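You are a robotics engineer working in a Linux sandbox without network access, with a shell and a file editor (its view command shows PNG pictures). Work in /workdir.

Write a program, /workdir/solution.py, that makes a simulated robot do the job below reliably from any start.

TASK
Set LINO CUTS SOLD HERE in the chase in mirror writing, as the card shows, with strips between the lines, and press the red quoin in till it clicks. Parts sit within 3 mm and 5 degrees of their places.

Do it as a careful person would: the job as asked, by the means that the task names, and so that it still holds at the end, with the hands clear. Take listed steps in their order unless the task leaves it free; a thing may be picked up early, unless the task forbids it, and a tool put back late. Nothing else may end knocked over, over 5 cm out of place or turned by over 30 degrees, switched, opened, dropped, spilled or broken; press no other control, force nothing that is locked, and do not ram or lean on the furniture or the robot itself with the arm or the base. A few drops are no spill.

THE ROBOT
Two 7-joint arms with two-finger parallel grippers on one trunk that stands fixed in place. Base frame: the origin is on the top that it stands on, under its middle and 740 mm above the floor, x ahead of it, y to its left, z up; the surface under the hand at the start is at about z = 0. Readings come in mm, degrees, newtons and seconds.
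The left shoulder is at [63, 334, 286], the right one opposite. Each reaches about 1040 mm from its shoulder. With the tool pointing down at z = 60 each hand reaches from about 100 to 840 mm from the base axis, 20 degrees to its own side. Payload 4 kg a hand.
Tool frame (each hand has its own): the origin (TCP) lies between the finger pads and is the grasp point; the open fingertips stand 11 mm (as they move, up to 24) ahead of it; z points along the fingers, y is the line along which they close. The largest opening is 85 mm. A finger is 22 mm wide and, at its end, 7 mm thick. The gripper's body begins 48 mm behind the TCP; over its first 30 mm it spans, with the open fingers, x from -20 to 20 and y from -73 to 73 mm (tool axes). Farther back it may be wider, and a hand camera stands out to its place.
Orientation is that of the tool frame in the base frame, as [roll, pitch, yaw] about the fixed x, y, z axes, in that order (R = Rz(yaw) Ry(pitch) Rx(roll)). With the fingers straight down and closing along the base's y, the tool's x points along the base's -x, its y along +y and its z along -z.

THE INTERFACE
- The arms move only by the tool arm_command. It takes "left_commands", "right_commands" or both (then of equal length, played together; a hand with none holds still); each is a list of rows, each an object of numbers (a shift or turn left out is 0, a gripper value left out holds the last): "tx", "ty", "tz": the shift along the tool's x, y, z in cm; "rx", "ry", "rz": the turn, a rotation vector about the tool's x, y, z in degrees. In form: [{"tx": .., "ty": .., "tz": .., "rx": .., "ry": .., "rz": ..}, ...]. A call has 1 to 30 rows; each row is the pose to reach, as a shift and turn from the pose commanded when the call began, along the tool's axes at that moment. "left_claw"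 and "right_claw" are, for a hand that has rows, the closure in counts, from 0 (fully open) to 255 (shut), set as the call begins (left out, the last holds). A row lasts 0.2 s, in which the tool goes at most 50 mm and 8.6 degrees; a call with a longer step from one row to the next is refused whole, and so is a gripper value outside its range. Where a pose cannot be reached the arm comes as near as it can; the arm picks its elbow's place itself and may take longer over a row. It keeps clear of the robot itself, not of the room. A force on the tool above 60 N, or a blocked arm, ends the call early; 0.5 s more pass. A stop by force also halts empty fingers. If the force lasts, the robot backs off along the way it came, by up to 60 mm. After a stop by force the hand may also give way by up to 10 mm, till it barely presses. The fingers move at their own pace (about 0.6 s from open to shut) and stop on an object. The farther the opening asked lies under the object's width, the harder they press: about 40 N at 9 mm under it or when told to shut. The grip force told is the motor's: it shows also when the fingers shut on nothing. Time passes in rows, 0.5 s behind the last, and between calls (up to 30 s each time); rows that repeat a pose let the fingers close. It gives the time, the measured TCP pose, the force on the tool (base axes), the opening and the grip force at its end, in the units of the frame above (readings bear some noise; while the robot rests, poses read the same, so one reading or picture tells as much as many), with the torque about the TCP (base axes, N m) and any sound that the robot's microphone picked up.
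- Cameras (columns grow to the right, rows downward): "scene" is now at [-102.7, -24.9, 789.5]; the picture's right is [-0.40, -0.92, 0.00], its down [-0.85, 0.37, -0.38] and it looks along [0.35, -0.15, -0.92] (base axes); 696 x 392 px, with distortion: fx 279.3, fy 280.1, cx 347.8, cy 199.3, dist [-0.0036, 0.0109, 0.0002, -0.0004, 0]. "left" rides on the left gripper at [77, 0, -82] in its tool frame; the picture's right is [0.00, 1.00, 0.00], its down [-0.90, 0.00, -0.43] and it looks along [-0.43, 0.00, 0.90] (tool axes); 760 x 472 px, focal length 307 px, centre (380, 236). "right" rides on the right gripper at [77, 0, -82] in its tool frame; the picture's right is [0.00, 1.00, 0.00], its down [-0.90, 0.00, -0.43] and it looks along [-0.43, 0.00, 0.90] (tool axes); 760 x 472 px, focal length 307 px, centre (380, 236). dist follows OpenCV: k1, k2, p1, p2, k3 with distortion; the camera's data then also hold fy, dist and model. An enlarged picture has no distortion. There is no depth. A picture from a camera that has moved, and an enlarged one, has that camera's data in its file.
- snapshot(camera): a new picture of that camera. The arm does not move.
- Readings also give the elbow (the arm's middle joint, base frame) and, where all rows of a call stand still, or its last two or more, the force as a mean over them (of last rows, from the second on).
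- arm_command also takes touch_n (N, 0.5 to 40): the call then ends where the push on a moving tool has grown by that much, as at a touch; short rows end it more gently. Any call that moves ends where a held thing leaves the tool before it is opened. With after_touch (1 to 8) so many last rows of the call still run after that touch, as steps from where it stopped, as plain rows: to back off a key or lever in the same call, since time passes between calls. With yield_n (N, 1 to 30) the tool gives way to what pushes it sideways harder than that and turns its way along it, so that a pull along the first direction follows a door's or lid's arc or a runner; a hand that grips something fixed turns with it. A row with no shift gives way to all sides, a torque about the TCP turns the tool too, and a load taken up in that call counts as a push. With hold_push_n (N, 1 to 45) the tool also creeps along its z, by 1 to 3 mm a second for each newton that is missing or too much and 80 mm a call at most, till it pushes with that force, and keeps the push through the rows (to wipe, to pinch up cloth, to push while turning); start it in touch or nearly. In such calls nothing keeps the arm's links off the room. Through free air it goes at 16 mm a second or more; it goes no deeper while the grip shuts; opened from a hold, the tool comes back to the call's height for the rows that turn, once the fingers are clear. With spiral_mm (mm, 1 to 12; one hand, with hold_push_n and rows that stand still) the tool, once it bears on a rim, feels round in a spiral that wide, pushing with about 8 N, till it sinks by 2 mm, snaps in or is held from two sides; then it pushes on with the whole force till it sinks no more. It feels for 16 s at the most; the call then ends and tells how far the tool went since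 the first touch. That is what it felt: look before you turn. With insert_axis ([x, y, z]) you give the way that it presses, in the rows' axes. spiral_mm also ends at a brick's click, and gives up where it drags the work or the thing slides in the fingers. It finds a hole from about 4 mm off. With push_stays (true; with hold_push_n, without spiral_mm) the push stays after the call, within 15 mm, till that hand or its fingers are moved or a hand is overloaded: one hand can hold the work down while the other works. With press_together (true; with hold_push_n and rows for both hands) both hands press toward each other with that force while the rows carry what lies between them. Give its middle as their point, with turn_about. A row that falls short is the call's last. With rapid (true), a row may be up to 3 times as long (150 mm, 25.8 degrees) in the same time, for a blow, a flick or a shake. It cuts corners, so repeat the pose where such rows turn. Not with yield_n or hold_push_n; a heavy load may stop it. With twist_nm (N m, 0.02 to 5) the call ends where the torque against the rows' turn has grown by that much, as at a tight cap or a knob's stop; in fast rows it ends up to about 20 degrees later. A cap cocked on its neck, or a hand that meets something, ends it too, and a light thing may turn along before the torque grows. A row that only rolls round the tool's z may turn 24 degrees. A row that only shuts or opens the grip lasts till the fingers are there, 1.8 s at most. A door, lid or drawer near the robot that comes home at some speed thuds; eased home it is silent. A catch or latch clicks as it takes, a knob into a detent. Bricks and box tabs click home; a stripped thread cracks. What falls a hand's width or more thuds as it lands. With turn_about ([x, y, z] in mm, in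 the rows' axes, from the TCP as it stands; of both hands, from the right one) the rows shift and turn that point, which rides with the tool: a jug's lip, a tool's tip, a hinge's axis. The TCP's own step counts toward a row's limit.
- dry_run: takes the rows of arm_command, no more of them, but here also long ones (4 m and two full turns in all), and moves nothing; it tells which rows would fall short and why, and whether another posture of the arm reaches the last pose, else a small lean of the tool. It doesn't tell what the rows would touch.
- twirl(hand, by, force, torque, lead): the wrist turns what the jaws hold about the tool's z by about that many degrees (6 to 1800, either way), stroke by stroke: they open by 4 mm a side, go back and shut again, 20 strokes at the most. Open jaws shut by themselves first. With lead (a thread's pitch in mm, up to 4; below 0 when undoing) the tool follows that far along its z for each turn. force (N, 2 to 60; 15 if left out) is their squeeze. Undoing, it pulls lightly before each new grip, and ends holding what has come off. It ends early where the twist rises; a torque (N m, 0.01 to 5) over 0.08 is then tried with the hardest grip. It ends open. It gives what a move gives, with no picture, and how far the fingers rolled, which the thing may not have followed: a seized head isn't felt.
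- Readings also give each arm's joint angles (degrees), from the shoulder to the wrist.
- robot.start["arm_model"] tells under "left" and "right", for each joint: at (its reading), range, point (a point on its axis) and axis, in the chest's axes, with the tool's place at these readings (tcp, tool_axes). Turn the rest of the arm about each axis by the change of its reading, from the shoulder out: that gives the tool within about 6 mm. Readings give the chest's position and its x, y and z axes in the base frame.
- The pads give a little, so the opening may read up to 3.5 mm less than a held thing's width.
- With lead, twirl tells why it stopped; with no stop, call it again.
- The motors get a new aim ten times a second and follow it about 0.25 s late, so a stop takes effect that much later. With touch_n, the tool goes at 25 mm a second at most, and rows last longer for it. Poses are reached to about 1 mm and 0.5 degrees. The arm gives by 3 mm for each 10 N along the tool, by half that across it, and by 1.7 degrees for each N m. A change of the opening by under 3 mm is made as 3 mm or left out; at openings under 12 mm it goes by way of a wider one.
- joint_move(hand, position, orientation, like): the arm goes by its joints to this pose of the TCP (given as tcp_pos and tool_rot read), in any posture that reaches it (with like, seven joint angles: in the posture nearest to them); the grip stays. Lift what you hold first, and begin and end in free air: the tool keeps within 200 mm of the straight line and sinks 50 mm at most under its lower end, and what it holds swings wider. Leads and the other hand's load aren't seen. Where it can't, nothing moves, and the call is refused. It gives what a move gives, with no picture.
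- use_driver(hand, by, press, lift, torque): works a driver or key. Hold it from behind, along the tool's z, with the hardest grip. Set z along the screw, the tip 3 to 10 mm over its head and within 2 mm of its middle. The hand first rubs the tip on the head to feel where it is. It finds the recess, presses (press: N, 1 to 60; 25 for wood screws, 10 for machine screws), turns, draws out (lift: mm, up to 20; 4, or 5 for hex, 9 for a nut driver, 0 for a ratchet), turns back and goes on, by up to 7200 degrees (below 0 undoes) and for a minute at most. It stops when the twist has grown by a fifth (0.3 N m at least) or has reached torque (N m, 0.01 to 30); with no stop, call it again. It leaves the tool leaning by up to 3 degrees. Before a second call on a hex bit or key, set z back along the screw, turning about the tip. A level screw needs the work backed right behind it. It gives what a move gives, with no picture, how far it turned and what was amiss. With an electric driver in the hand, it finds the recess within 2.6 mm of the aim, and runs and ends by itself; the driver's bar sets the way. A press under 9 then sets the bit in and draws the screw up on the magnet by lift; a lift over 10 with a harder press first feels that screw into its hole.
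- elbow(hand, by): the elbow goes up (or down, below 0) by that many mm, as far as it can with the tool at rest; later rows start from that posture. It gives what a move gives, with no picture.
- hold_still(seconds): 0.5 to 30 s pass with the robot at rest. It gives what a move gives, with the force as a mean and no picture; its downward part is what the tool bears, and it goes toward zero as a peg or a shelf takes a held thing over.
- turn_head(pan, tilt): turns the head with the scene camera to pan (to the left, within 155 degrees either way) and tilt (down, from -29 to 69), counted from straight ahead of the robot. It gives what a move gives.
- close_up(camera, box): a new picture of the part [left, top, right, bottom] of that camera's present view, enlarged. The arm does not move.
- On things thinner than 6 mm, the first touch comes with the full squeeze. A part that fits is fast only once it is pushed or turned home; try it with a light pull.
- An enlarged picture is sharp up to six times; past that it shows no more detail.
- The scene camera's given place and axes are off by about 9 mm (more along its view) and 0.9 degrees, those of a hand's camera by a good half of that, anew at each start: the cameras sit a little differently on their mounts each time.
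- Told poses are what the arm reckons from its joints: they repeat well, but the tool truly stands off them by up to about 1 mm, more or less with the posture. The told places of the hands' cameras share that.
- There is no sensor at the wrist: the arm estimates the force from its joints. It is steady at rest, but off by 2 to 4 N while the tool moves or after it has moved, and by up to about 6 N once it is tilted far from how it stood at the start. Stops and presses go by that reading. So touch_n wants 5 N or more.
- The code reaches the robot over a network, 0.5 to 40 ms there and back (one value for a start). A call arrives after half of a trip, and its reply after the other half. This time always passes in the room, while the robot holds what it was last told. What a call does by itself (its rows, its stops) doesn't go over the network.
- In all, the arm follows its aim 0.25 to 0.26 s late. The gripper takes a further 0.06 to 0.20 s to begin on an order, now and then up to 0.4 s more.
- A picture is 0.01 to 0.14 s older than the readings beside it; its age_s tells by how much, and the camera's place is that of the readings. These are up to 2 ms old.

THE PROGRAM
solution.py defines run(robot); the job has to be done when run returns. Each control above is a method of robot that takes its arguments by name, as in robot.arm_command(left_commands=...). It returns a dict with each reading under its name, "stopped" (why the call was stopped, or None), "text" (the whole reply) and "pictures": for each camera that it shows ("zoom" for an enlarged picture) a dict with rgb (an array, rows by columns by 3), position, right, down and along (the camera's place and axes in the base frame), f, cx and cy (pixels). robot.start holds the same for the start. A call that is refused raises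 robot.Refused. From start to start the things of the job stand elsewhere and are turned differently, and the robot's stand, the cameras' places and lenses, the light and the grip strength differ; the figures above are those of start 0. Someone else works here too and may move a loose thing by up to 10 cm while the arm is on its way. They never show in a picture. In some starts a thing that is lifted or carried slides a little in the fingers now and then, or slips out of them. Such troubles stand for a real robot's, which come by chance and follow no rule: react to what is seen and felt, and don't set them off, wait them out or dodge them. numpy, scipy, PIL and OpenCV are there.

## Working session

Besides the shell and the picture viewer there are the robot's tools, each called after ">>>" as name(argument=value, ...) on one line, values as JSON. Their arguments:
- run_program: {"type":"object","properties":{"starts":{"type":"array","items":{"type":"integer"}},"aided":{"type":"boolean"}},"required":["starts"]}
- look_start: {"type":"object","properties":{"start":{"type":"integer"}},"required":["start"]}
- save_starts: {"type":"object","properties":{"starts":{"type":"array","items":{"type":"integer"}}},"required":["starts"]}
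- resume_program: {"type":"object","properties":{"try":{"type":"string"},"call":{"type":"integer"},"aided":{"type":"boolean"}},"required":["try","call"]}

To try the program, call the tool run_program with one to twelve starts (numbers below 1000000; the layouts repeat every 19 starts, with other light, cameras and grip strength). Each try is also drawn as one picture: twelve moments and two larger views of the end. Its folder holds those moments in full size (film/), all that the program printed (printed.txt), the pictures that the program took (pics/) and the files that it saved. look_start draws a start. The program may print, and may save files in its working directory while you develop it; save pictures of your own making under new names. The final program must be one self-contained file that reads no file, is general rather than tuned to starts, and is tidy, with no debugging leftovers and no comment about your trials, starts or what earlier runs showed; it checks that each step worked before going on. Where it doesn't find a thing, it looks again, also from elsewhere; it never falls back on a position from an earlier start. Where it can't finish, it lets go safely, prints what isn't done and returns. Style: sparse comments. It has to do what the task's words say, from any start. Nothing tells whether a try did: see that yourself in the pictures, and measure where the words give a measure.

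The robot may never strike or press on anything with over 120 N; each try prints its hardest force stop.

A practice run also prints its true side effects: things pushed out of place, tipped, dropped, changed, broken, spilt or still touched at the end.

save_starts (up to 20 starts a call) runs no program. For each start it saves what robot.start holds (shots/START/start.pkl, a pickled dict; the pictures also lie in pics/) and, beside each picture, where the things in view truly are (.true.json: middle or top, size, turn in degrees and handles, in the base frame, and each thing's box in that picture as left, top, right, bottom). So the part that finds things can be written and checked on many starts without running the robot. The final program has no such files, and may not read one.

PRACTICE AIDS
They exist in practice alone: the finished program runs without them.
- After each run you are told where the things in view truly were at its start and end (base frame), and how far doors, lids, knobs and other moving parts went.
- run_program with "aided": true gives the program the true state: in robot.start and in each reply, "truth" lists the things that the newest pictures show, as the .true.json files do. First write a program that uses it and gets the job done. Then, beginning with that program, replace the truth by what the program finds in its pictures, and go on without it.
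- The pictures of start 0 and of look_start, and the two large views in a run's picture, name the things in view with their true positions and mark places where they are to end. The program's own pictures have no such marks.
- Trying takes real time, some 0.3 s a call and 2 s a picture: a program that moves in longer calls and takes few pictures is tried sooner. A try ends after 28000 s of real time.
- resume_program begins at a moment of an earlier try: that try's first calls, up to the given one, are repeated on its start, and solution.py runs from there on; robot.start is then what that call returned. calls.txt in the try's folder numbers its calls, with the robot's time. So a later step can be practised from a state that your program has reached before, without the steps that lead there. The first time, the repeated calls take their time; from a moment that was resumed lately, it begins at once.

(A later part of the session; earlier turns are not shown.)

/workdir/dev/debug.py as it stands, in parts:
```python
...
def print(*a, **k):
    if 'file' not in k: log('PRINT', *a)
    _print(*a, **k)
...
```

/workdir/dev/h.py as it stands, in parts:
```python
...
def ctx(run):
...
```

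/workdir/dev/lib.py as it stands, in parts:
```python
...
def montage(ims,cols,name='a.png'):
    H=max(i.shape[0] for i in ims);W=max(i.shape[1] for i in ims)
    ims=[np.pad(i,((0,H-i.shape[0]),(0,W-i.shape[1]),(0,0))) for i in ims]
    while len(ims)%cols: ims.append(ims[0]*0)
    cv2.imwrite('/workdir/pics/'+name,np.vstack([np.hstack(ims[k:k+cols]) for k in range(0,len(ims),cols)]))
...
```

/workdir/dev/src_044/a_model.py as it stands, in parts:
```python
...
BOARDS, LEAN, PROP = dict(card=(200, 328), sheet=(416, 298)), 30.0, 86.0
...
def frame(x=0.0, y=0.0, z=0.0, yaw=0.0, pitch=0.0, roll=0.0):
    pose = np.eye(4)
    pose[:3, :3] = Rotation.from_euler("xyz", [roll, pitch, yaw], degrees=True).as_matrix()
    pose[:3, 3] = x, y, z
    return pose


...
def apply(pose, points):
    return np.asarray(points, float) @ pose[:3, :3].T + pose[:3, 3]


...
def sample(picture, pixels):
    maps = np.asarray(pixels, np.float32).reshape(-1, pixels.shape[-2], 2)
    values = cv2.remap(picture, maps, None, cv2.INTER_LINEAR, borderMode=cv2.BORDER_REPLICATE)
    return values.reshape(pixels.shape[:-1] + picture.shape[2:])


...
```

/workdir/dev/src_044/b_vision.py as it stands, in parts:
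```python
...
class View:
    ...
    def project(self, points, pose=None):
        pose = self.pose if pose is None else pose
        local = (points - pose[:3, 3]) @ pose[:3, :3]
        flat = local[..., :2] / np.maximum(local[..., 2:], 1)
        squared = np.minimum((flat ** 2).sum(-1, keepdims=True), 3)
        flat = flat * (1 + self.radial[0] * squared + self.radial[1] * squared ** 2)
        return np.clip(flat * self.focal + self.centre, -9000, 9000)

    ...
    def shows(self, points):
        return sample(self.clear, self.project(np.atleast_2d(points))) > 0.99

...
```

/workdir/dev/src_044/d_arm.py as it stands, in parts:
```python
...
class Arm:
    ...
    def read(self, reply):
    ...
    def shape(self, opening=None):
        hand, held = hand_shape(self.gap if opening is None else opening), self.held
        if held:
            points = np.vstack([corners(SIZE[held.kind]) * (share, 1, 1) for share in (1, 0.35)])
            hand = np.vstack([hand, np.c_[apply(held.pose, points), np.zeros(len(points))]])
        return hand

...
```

View /workdir/pics/a.png

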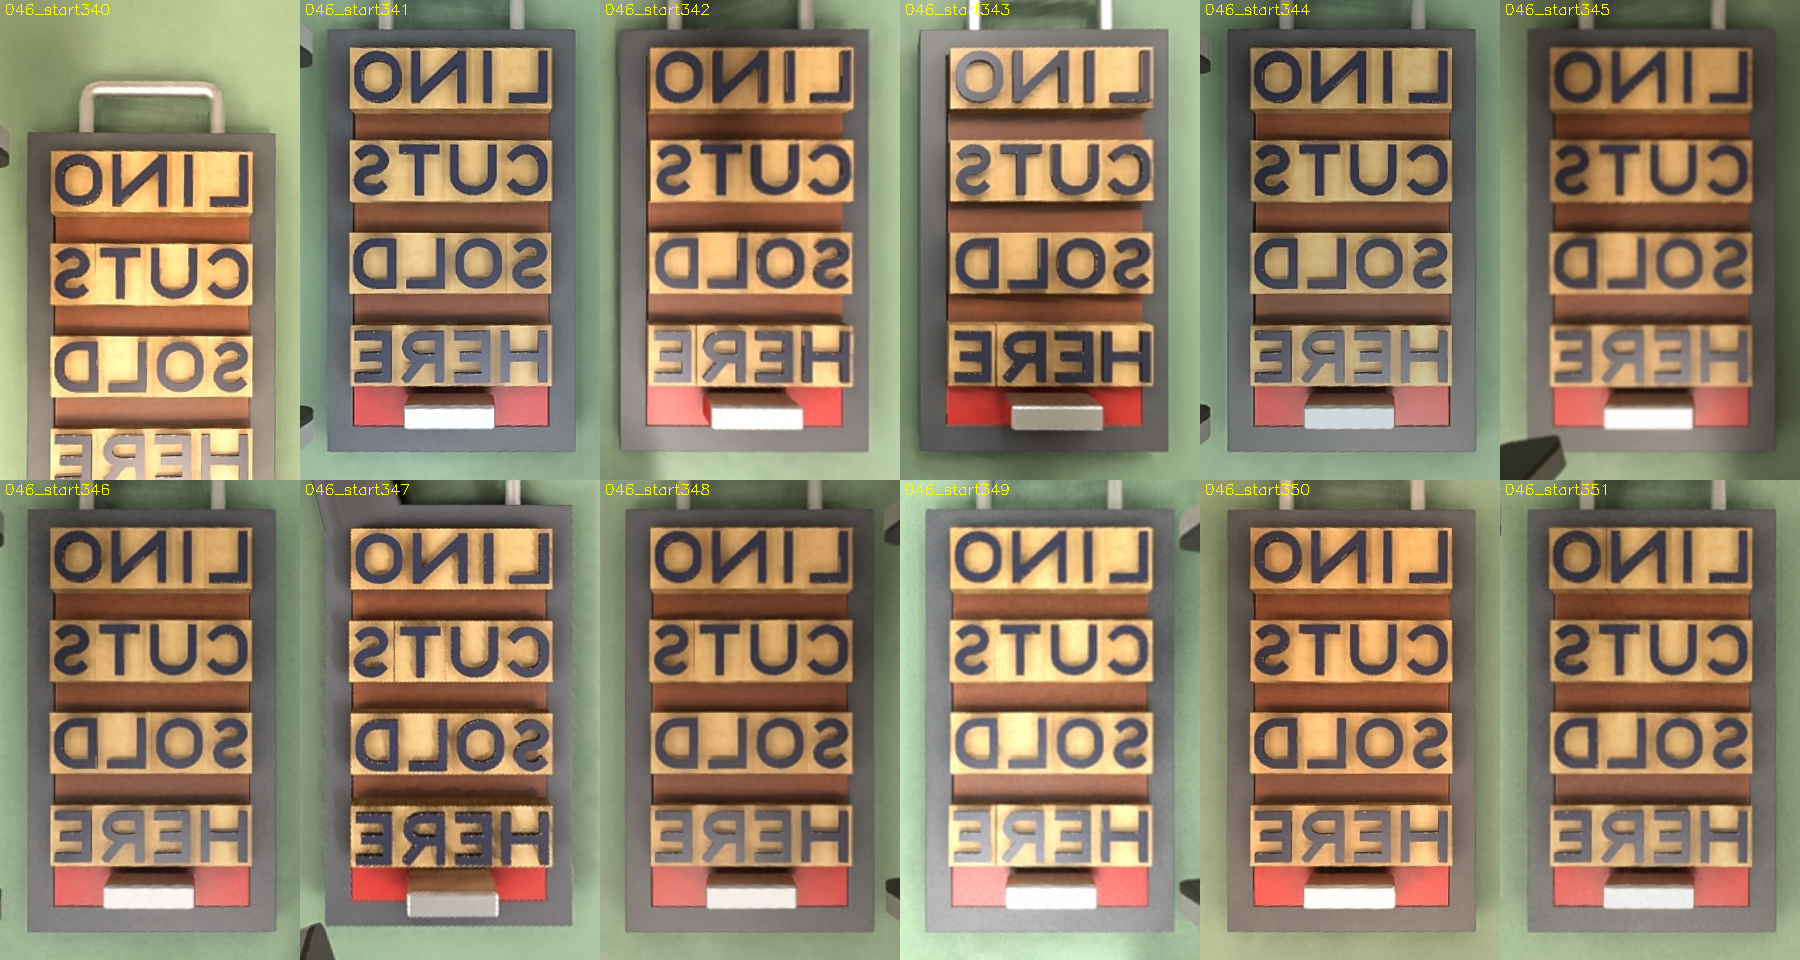

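```bash
cd /workdir; cat > dev/t94.py <<'E'
exec(open('/workdir/dev/h.py').read())
c=ctx('046_start342'); B=c['B']; best=[]
W,H=BOARDS['sheet']; P=B['sheet']@frame(roll=-LEAN)
pts=apply(P,[(x,0,z) for x in(-W/2,W/2) for z in(0,H)])
for call,f in sorted(c['M'].items()):
    if 'zoom' in f or 'scene' in f: continue
    v,_=c['view'](call); px=v.project(pts); ok=v.shows(pts).sum()
    best.append((ok,cv2.contourArea(px[[0,1,3,2]].astype(np.float32)) if ok>=3 else 0,call))
best.sort(reverse=True); print(best[:4])
v,_=c['view'](best[0][2]); x,z=np.meshgrid(np.arange(-W/2,W/2,.33),np.arange(H,0,-.33))
cv2.imwrite('/workdir/pics/a.png',sample(v.rgb,v.project(apply(P,np.dstack([x,0*x,z])))).astype(np.uint8)[:,:,::-1])
E
python3 dev/t94.py; grep -v "^\[[0-9]* [0-9]*s\]     " runs/046_start341/log.txt | grep -v "SET\|HELD\|fit see" | cut -c1-170 | grep -v "approach ->\|look_around" | head -150
```

```text
[(np.int64(1), 0, 522), (np.int64(1), 0, 460), (np.int64(1), 0, 445), (np.int64(1), 0, 403)]
[0 0s] get_bearings 
[10 35s] calibrate_hand left
[30 58s] calibrate_hand -> [ 1.44  1.78  2.99 -0.41  0.08  0.09] [286.5 -49.9   0.  -54.3] True
[30 58s] calibrate_hand right
[49 85s] calibrate_hand -> [ 2.38 -2.38 -2.24  0.54  0.25 -0.12] [286.8 -50.    0.  -54.2] True
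[54 97s] find_card 
[54 97s] get_bearings -> scene [ 0.93  1.99  8.79 -1.67 -0.08 -0.8 ] boards {'card': array([ 658. , -174. ,    0. ,  -45.5]), 'sheet': array([473. ,  71. ,   0. , -46.5])
[54 97s] search ['L', 'I', 'N', 'O', 'strip', 'C', 'U', 'T', 'S', 'D', 'H', 'E', 'R', 'quoin']
[61 107s] identify_stray quoin [ 603. -315.   12.]
[61 108s] identify_stray -> quoin [ 594.2 -317.4   11.   138. ] slant 90.0
[61 108s] identify_stray quoin [ 228. -114.   12.]
[61 108s] approach left L [ 342.6 -234.2   -0.   -28. ] tool [ 341. -234.   37.  152.   -0.   -0.] open 46
[70 119s] PRINT Trying again: the fingers did not close squarely on the L.
[70 119s] take_stock 
[70 119s] empty_hand 
[82 134s] take_stock -> done 0
[82 134s] fetch L
[86 148s] approach right L [ 392.5 -275.3   -0.   -31.7] tool [ 393. -275.   33.   58.   -0.    0.] open 48
[91 157s] put_down 
[101 178s] put_down -> [ 325. -175.    0.  -90.] slant 0
[101 178s] approach left L [ 325. -175.    0.  -90.] tool [ 325. -174.   37.   90.    0.    0.] open 54
[114 196s] place L
[125 210s] approach right I [ 509.4 -238.    -0.   117.3] tool [ 512. -243.   37.  117.   -0.   -0.] open 54
[135 224s] place I
[148 254s] fetch N
[154 267s] approach left N [ 106.6 -169.4    0.    37.5] tool [ 113. -164.   31.   37.  -12.   16.] open 54
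[165 281s] put_down 
[174 296s] put_down -> [ 325. -175.    0.   60.] slant 0
[174 296s] approach left N [ 325. -175.    0.   60.] tool [ 325. -175.   37. -120.    0.    0.] open 54
[188 312s] place N
[205 340s] approach right O [ 607.5 -173.7    0.    57. ] tool [ 607. -174.   37.   57.    0.   -0.] open 54
[215 356s] place O
[228 391s] approach right strip [ 463.6 -155.7    0.   140.7] tool [ 464. -156.   29.  141.    0.    0.] open 40
[235 401s] place strip
[250 435s] fetch C
[255 451s] approach left C [ 78.4 -41.9   0.  -56.5] tool [ 84. -47.  31. 137.  14.  15.] open 54
[265 465s] put_down 
[279 491s] put_down -> [ 325. -175.    0.  180.] slant 0
[279 491s] approach left C [ 325. -175.    0.  180.] tool [ 326. -175.   37.   -0.    0.    0.] open 54
[284 496s] approach left C [ 324.4 -174.7    0.  -166.7] tool [ 325. -174.   37.   13.   -0.   -0.] open 54
[290 504s] place C
[304 527s] approach right U [ 180.7   52.7    0.  -132.1] tool [ 181.   53.   37. -132.    0.   -0.] open 54
[317 543s] place U
[328 563s] approach right T [484.  -77.8   0.   82.2] tool [484. -79.  37.  82.   0.  -0.] open 54
[335 573s] place T
[338 583s] PRINT Trying again: the T slipped out of the fingers.
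[338 583s] take_stock 
[338 583s] empty_hand 
[343 592s] identify_stray wood [429.  33.  12.]
[343 593s] identify_stray -> T [ 418.2   24.5   18.5 -126. ] slant 90.0
[347 601s] take_stock -> done 7
[347 601s] survey T [424.04  32.59  18.5 ] slant 90
[372 641s] survey -> T [426.85  32.23  12.5 ] slant 90 z [0.56 0.83 0.  ]
[372 641s] fetch T
[376 659s] approach left T [ 421.3   23.9   12.5 -124. ] tool [432.  39.  39.  56. -12.   8.] open 54
[384 669s] put_down 
[392 681s] put_down -> [ 313.5 -175.    12.5  180. ] slant 90
[392 681s] survey T [ 323.5 -175.    12.5] slant 90
[416 708s] survey -> T [ 324.02 -175.01   12.5 ] slant 90 z [ 1.   -0.03  0.  ]
[416 708s] fetch T
[423 723s] approach left T [ 314.  -174.7   12.5  178. ] tool [ 342. -176.   29.   -2.    2.   45.] open 54
[436 738s] put_down 
[447 753s] put_down -> [ 200. -200.    0.    0.] slant 0
[447 753s] approach left T [ 200. -200.    0.    0.] tool [ 199. -200.   37.  180.    0.    0.] open 54
[455 760s] place T
[468 776s] fetch S
[473 784s] approach right S [105.5  91.7   0.  131. ] tool [ 112.   97.   32. -139.  -13.   15.] open 46
[480 795s] put_down 
[496 821s] PRINT Trying again: the S slipped out of the fingers.
[496 821s] take_stock 
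[496 821s] empty_hand 
[502 828s] identify_stray wood [ 321. -159.   12.]
[502 828s] identify_stray -> S [ 313.9 -167.3   11.    64. ] slant 90.0
[506 835s] take_stock -> done 8
[506 835s] survey S [ 318.25 -158.3    11.  ] slant 90
[518 853s] survey -> S [ 317.83 -157.52   11.  ] slant 90 z [0.41 0.91 0.  ]
[518 853s] fetch S
[523 866s] approach left S [ 11.4 114.    0.   79.1] tool [ -1. 116.  30. -11.  -6. -29.] open 46
[537 881s] put_down 
[556 909s] put_down -> [175.  50.   0. -60.] slant 0
[556 909s] approach right S [175.  50.   0. -60.] tool [174.  52.  37. -60.   0.   0.] open 54
[566 922s] place S
[576 937s] approach right strip [222.9  95.7   0.  135. ] tool [223.  96.  29. 135.  -0.  -0.] open 40
[583 945s] place strip
[599 974s] fetch S
[605 987s] approach left S [ 313.8 -166.7   11.    66. ] tool [ 324. -143.   35. -114.  -27.   12.] open 54
[613 997s] put_down 
[626 1016s] put_down -> [ 525. -100.    0.   30.] slant 0
[626 1017s] approach left S [ 525. -100.    0.   30.] tool [ 523. -101.   37. -150.    0.    0.] open 54
[634 1025s] place S
[649 1046s] approach right O [ 392.7 -456.9    0.    96.6] tool [ 393. -457.   37.   97.   -0.   -0.] open 54
[659 1057s] place O
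[671 1093s] fetch L
[677 1104s] approach right L [ 303.  -367.5   -0.    47.1] tool [ 306. -370.   33.  137.    7.    7.] open 48
[682 1112s] put_down 
[684 1122s] PRINT Trying again: the L slipped out of the fingers.
[684 1122s] take_stock 
[684 1122s] empty_hand 
[689 1129s] identify_stray strip [ 561. -282.   12.]
[693 1136s] take_stock -> done 12
[693 1136s] search ['L']
[747 1216s] fetch L
[749 1221s] approach right L [ 378.4 -313.9   -0.  -127.9] tool [ 382. -317.   33.  142.    6.    8.] open 48
[754 1228s] put_down 
[761 1239s] put_down -> [ 425. -100.    0.    0.] slant 0
[761 1239s] approach right L [ 425. -100.    0.    0.] tool [ 424. -100.   37.  180.    0.    0.] open 54
[766 1245s] place L
[777 1263s] approach right D [ 352.3 -298.5   -0.   136. ] tool [ 353. -299.   37.  136.    0.   -0.] open 54
[782 1268s] place D
[795 1298s] approach right strip [178.5 214.5  -0.   45.7] tool [ 178.  215.   29. -134.   -0.    0.] open 40
[800 1303s] place strip
[814 1330s] approach left H [ 295.7 -265.2    0.    62.4] tool [ 296. -265.   37. -118.   -0.    0.] open 54
[825 1345s] place H
[840 1367s] approach left E [ 403.8 -163.6    0.  -179.6] tool [ 406. -164.   37.    0.    0.    0.] open 54
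[852 1378s] place E
[869 1403s] fetch R
[874 1409s] approach right R [-25.3 -86.1   0.  -47.4] tool [-35. -94.  34.  54.  19. -25.] open 50
[897 1434s] put_down 
[907 1451s] PRINT Trying again: the R slipped out of the fingers.
[907 1451s] take_stock 
[907 1451s] empty_hand 
[914 1459s] identify_stray wood [ 204. -183.   12.]
[914 1460s] identify_stray -> R [ 203. -183.   23.   14.] slant 180.0
[918 1465s] take_stock -> done 17
[918 1465s] survey R [ 203. -183.   13.] slant 180
[928 1481s] survey -> R [ 203.34 -183.16   13.  ] slant 180 z [ 0. -0. -1.]
[928 1481s] fetch R
[932 1492s] approach left R [ 203.3 -183.2   23.    14. ] tool [ 220. -179.   28.   14.  -11.   44.] open 54
[944 1503s] put_down 
[958 1518s] put_down -> [ 410.  -119.2   13.    30. ] slant 90
[958 1518s] survey R [ 401.3  -124.25   13.  ] slant 90
[979 1541s] survey -> R [ 401.59 -124.43   13.  ] slant 90 z [-0.87 -0.5   0.  ]
[979 1541s] fetch R
[983 1551s] approach left R [ 410.2 -119.4   13.  -150. ] tool [ 386. -134.   30. -150.   22.  -39.] open 54
[991 1559s] put_down 
[1001 1571s] put_down -> [ 325. -175.    0. -150.] slant 0
[1001 1571s] approach left R [ 325. -175.    0. -150.] tool [ 325. -175.   37.   30.    0.    0.] open 54
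[1018 1582s] place R
[1037 1605s] approach left E [279.4 117.5  -0.  159.1] tool [281. 117.  37. -21.   0.   0.] open 54
[1049 1613s] place E
[1069 1646s] survey quoin [ 598.21 -312.89   11.  ] slant 90
[1089 1672s] survey -> quoin [ 596.13 -310.94   11.  ] slant 90 z [0.69 0.72 0.  ]
[1089 1672s] fetch quoin
[1092 1682s] approach right quoin [ 592.  -315.3   11.   136. ] tool [ 602. -304.   35.  -44.    0.   -0.] open 54
[1098 1691s] put_down 
[1106 1714s] put_down -> [212.   82.5  11.   60. ] slant 90
[1106 1714s] survey quoin [217.21  79.5   11.  ] slant 90
[1116 1733s] survey -> quoin [217.59  80.28  11.  ] slant 90 z [ 0.87 -0.5   0.  ]
[1116 1733s] fetch quoin
[1120 1744s] approach right quoin [212.4  83.3  11.   60. ] tool [246.  64.  27. -30.  22.  39.] open 68
```

View /workdir/pics/a.png

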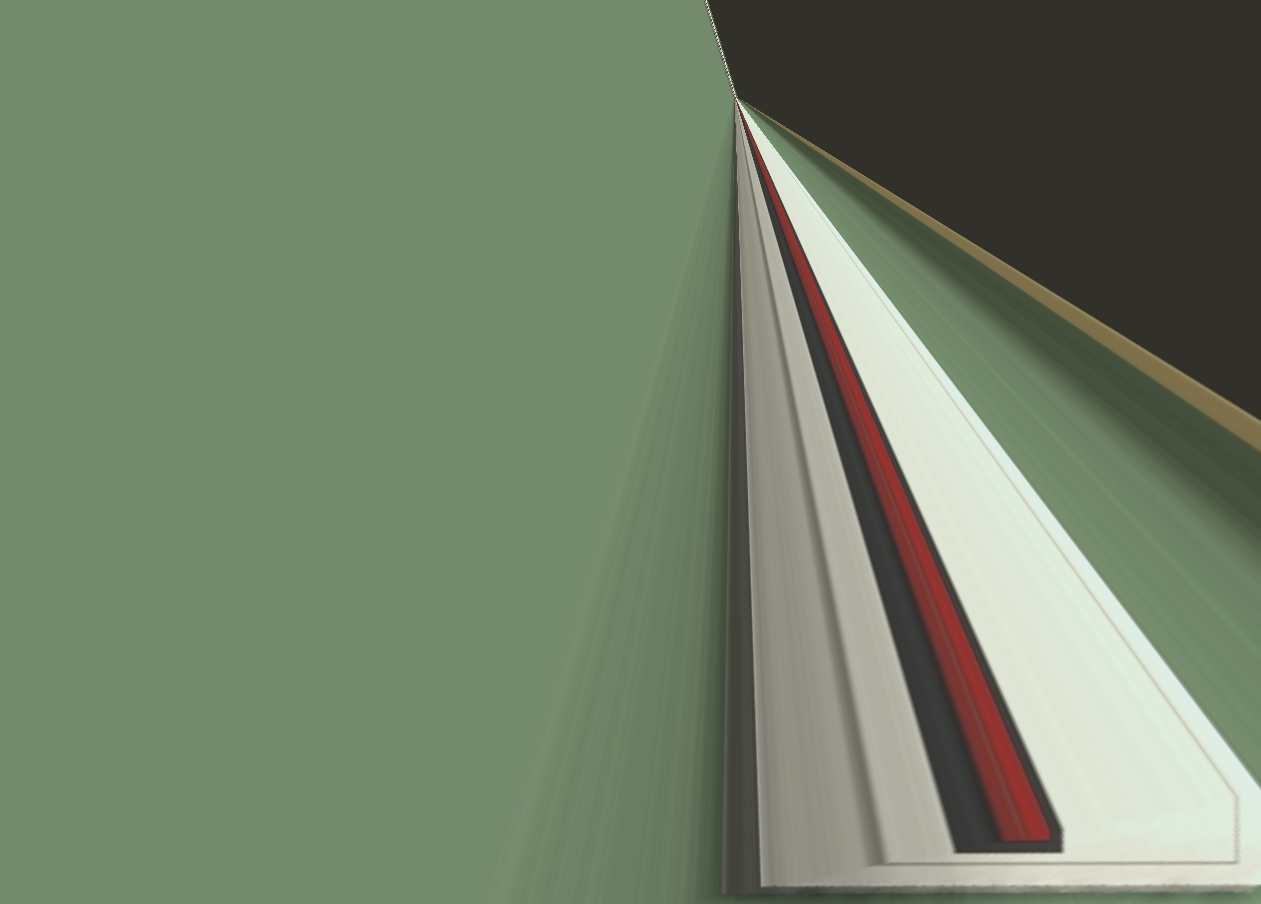

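```bash
cd /workdir; ls runs | head -5; ls runs/00[01]*/pics | grep png | head -30; python3 - <<'E'
exec(open('/workdir/dev/lib.py').read())
fs=sorted(glob.glob('/workdir/runs/00[01]*/pics/*zoom*.png'))[:6]
print(fs); montage([cv2.resize(cv2.imread(f),(900,520)) for f in fs],2)
E
```

```text
002_start1
003_start6
004_start6
005_start6
006_start6
[]ls: cannot access 'runs/00[01]*/pics': No such file or directory
Traceback (most recent call last):
  File "<stdin>", line 3, in <module>
  File "<string>", line 16, in montage
ValueError: max() iterable argument is empty
```

View /workdir/pics/a.png

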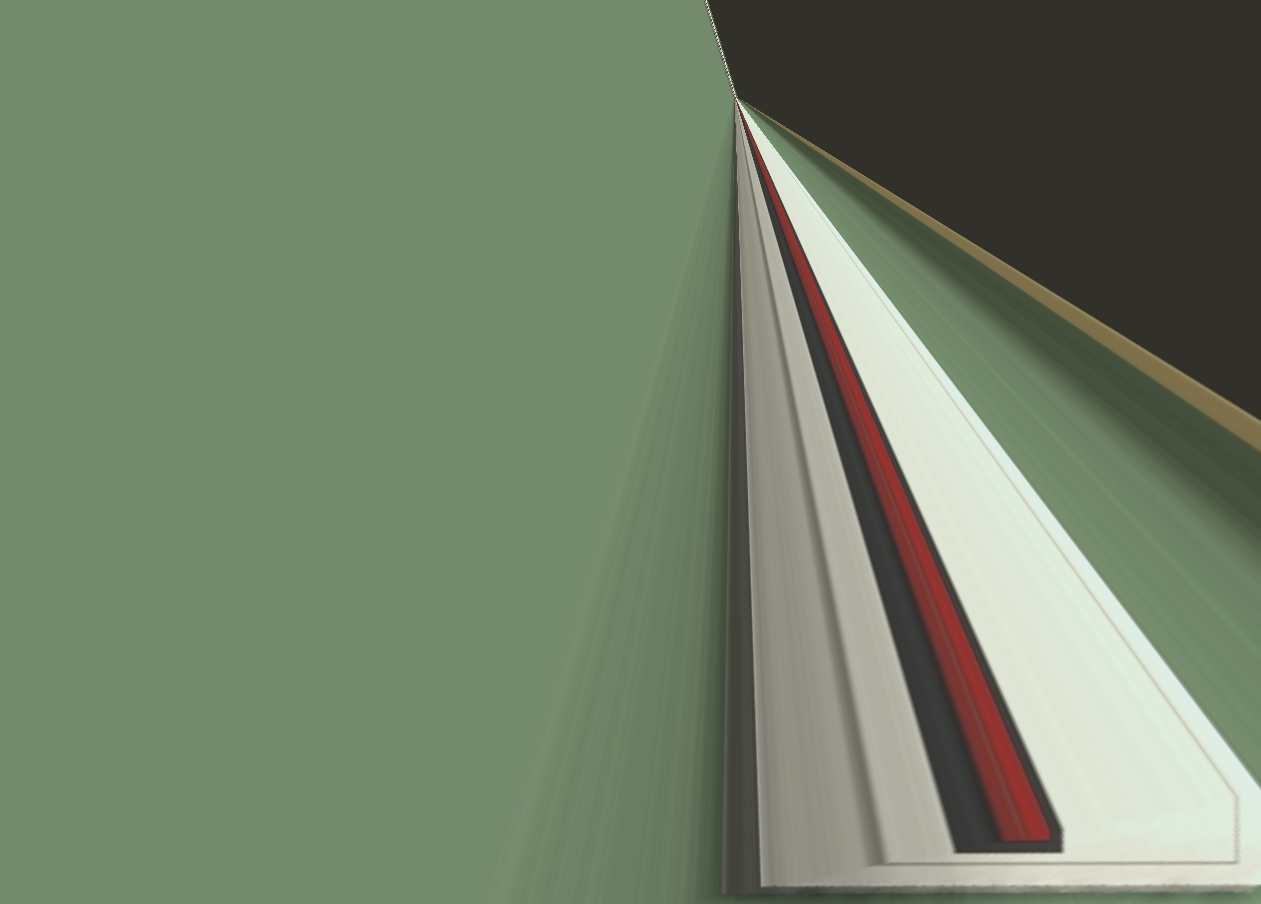

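```bash
cd /workdir; ls runs/002_start1/pics | grep png | head; cat > dev/t94.py <<'E'
exec(open('/workdir/dev/h.py').read())
best=[]
for run in ['046_start342','046_start343','046_start345','046_start346','046_start348','046_start349','046_start350','046_start344']:
  c=ctx(run); B=c['B']
  W,H=BOARDS['sheet']; P=B['sheet']@frame(roll=-LEAN)
  pts=apply(P,[(x,0,z) for x in(-W/2,W/2) for z in(0,H)])
  for call,f in sorted(c['M'].items()):
    if 'zoom' not in f or call>90: continue
    try: v,_=c['view'](call)
    except Exception: continue
    px=v.project(pts); h,w=v.rgb.shape[:2]; ok=((px>-20)&(px<(w+20,h+20))).all()
    if ok: best.append((cv2.contourArea(px[[0,1,3,2]].astype(np.float32)),run,call,f))
best.sort(reverse=True); print(best[:4])
im=cv2.imread(best[0][3]); cv2.imwrite('/workdir/pics/a.png',cv2.resize(im,None,fx=2,fy=2,interpolation=cv2.INTER_CUBIC))
E
python3 dev/t94.py
```

```text
000_left.png
000_right.png
000_scene.png
[(23199.58702013764, '046_start344', 40, '/workdir/runs/046_start344/pics/050_zoom.png'), (23194.017362910003, '046_start344', 21, '/workdir/runs/046_start344/pics/026_zoom.png'), (23174.714432837452, '046_start348', 51, '/workdir/runs/046_start348/pics/067_zoom.png'), (23174.714432837452, '046_start348', 15, '/workdir/runs/046_start348/pics/020_zoom.png')]
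```

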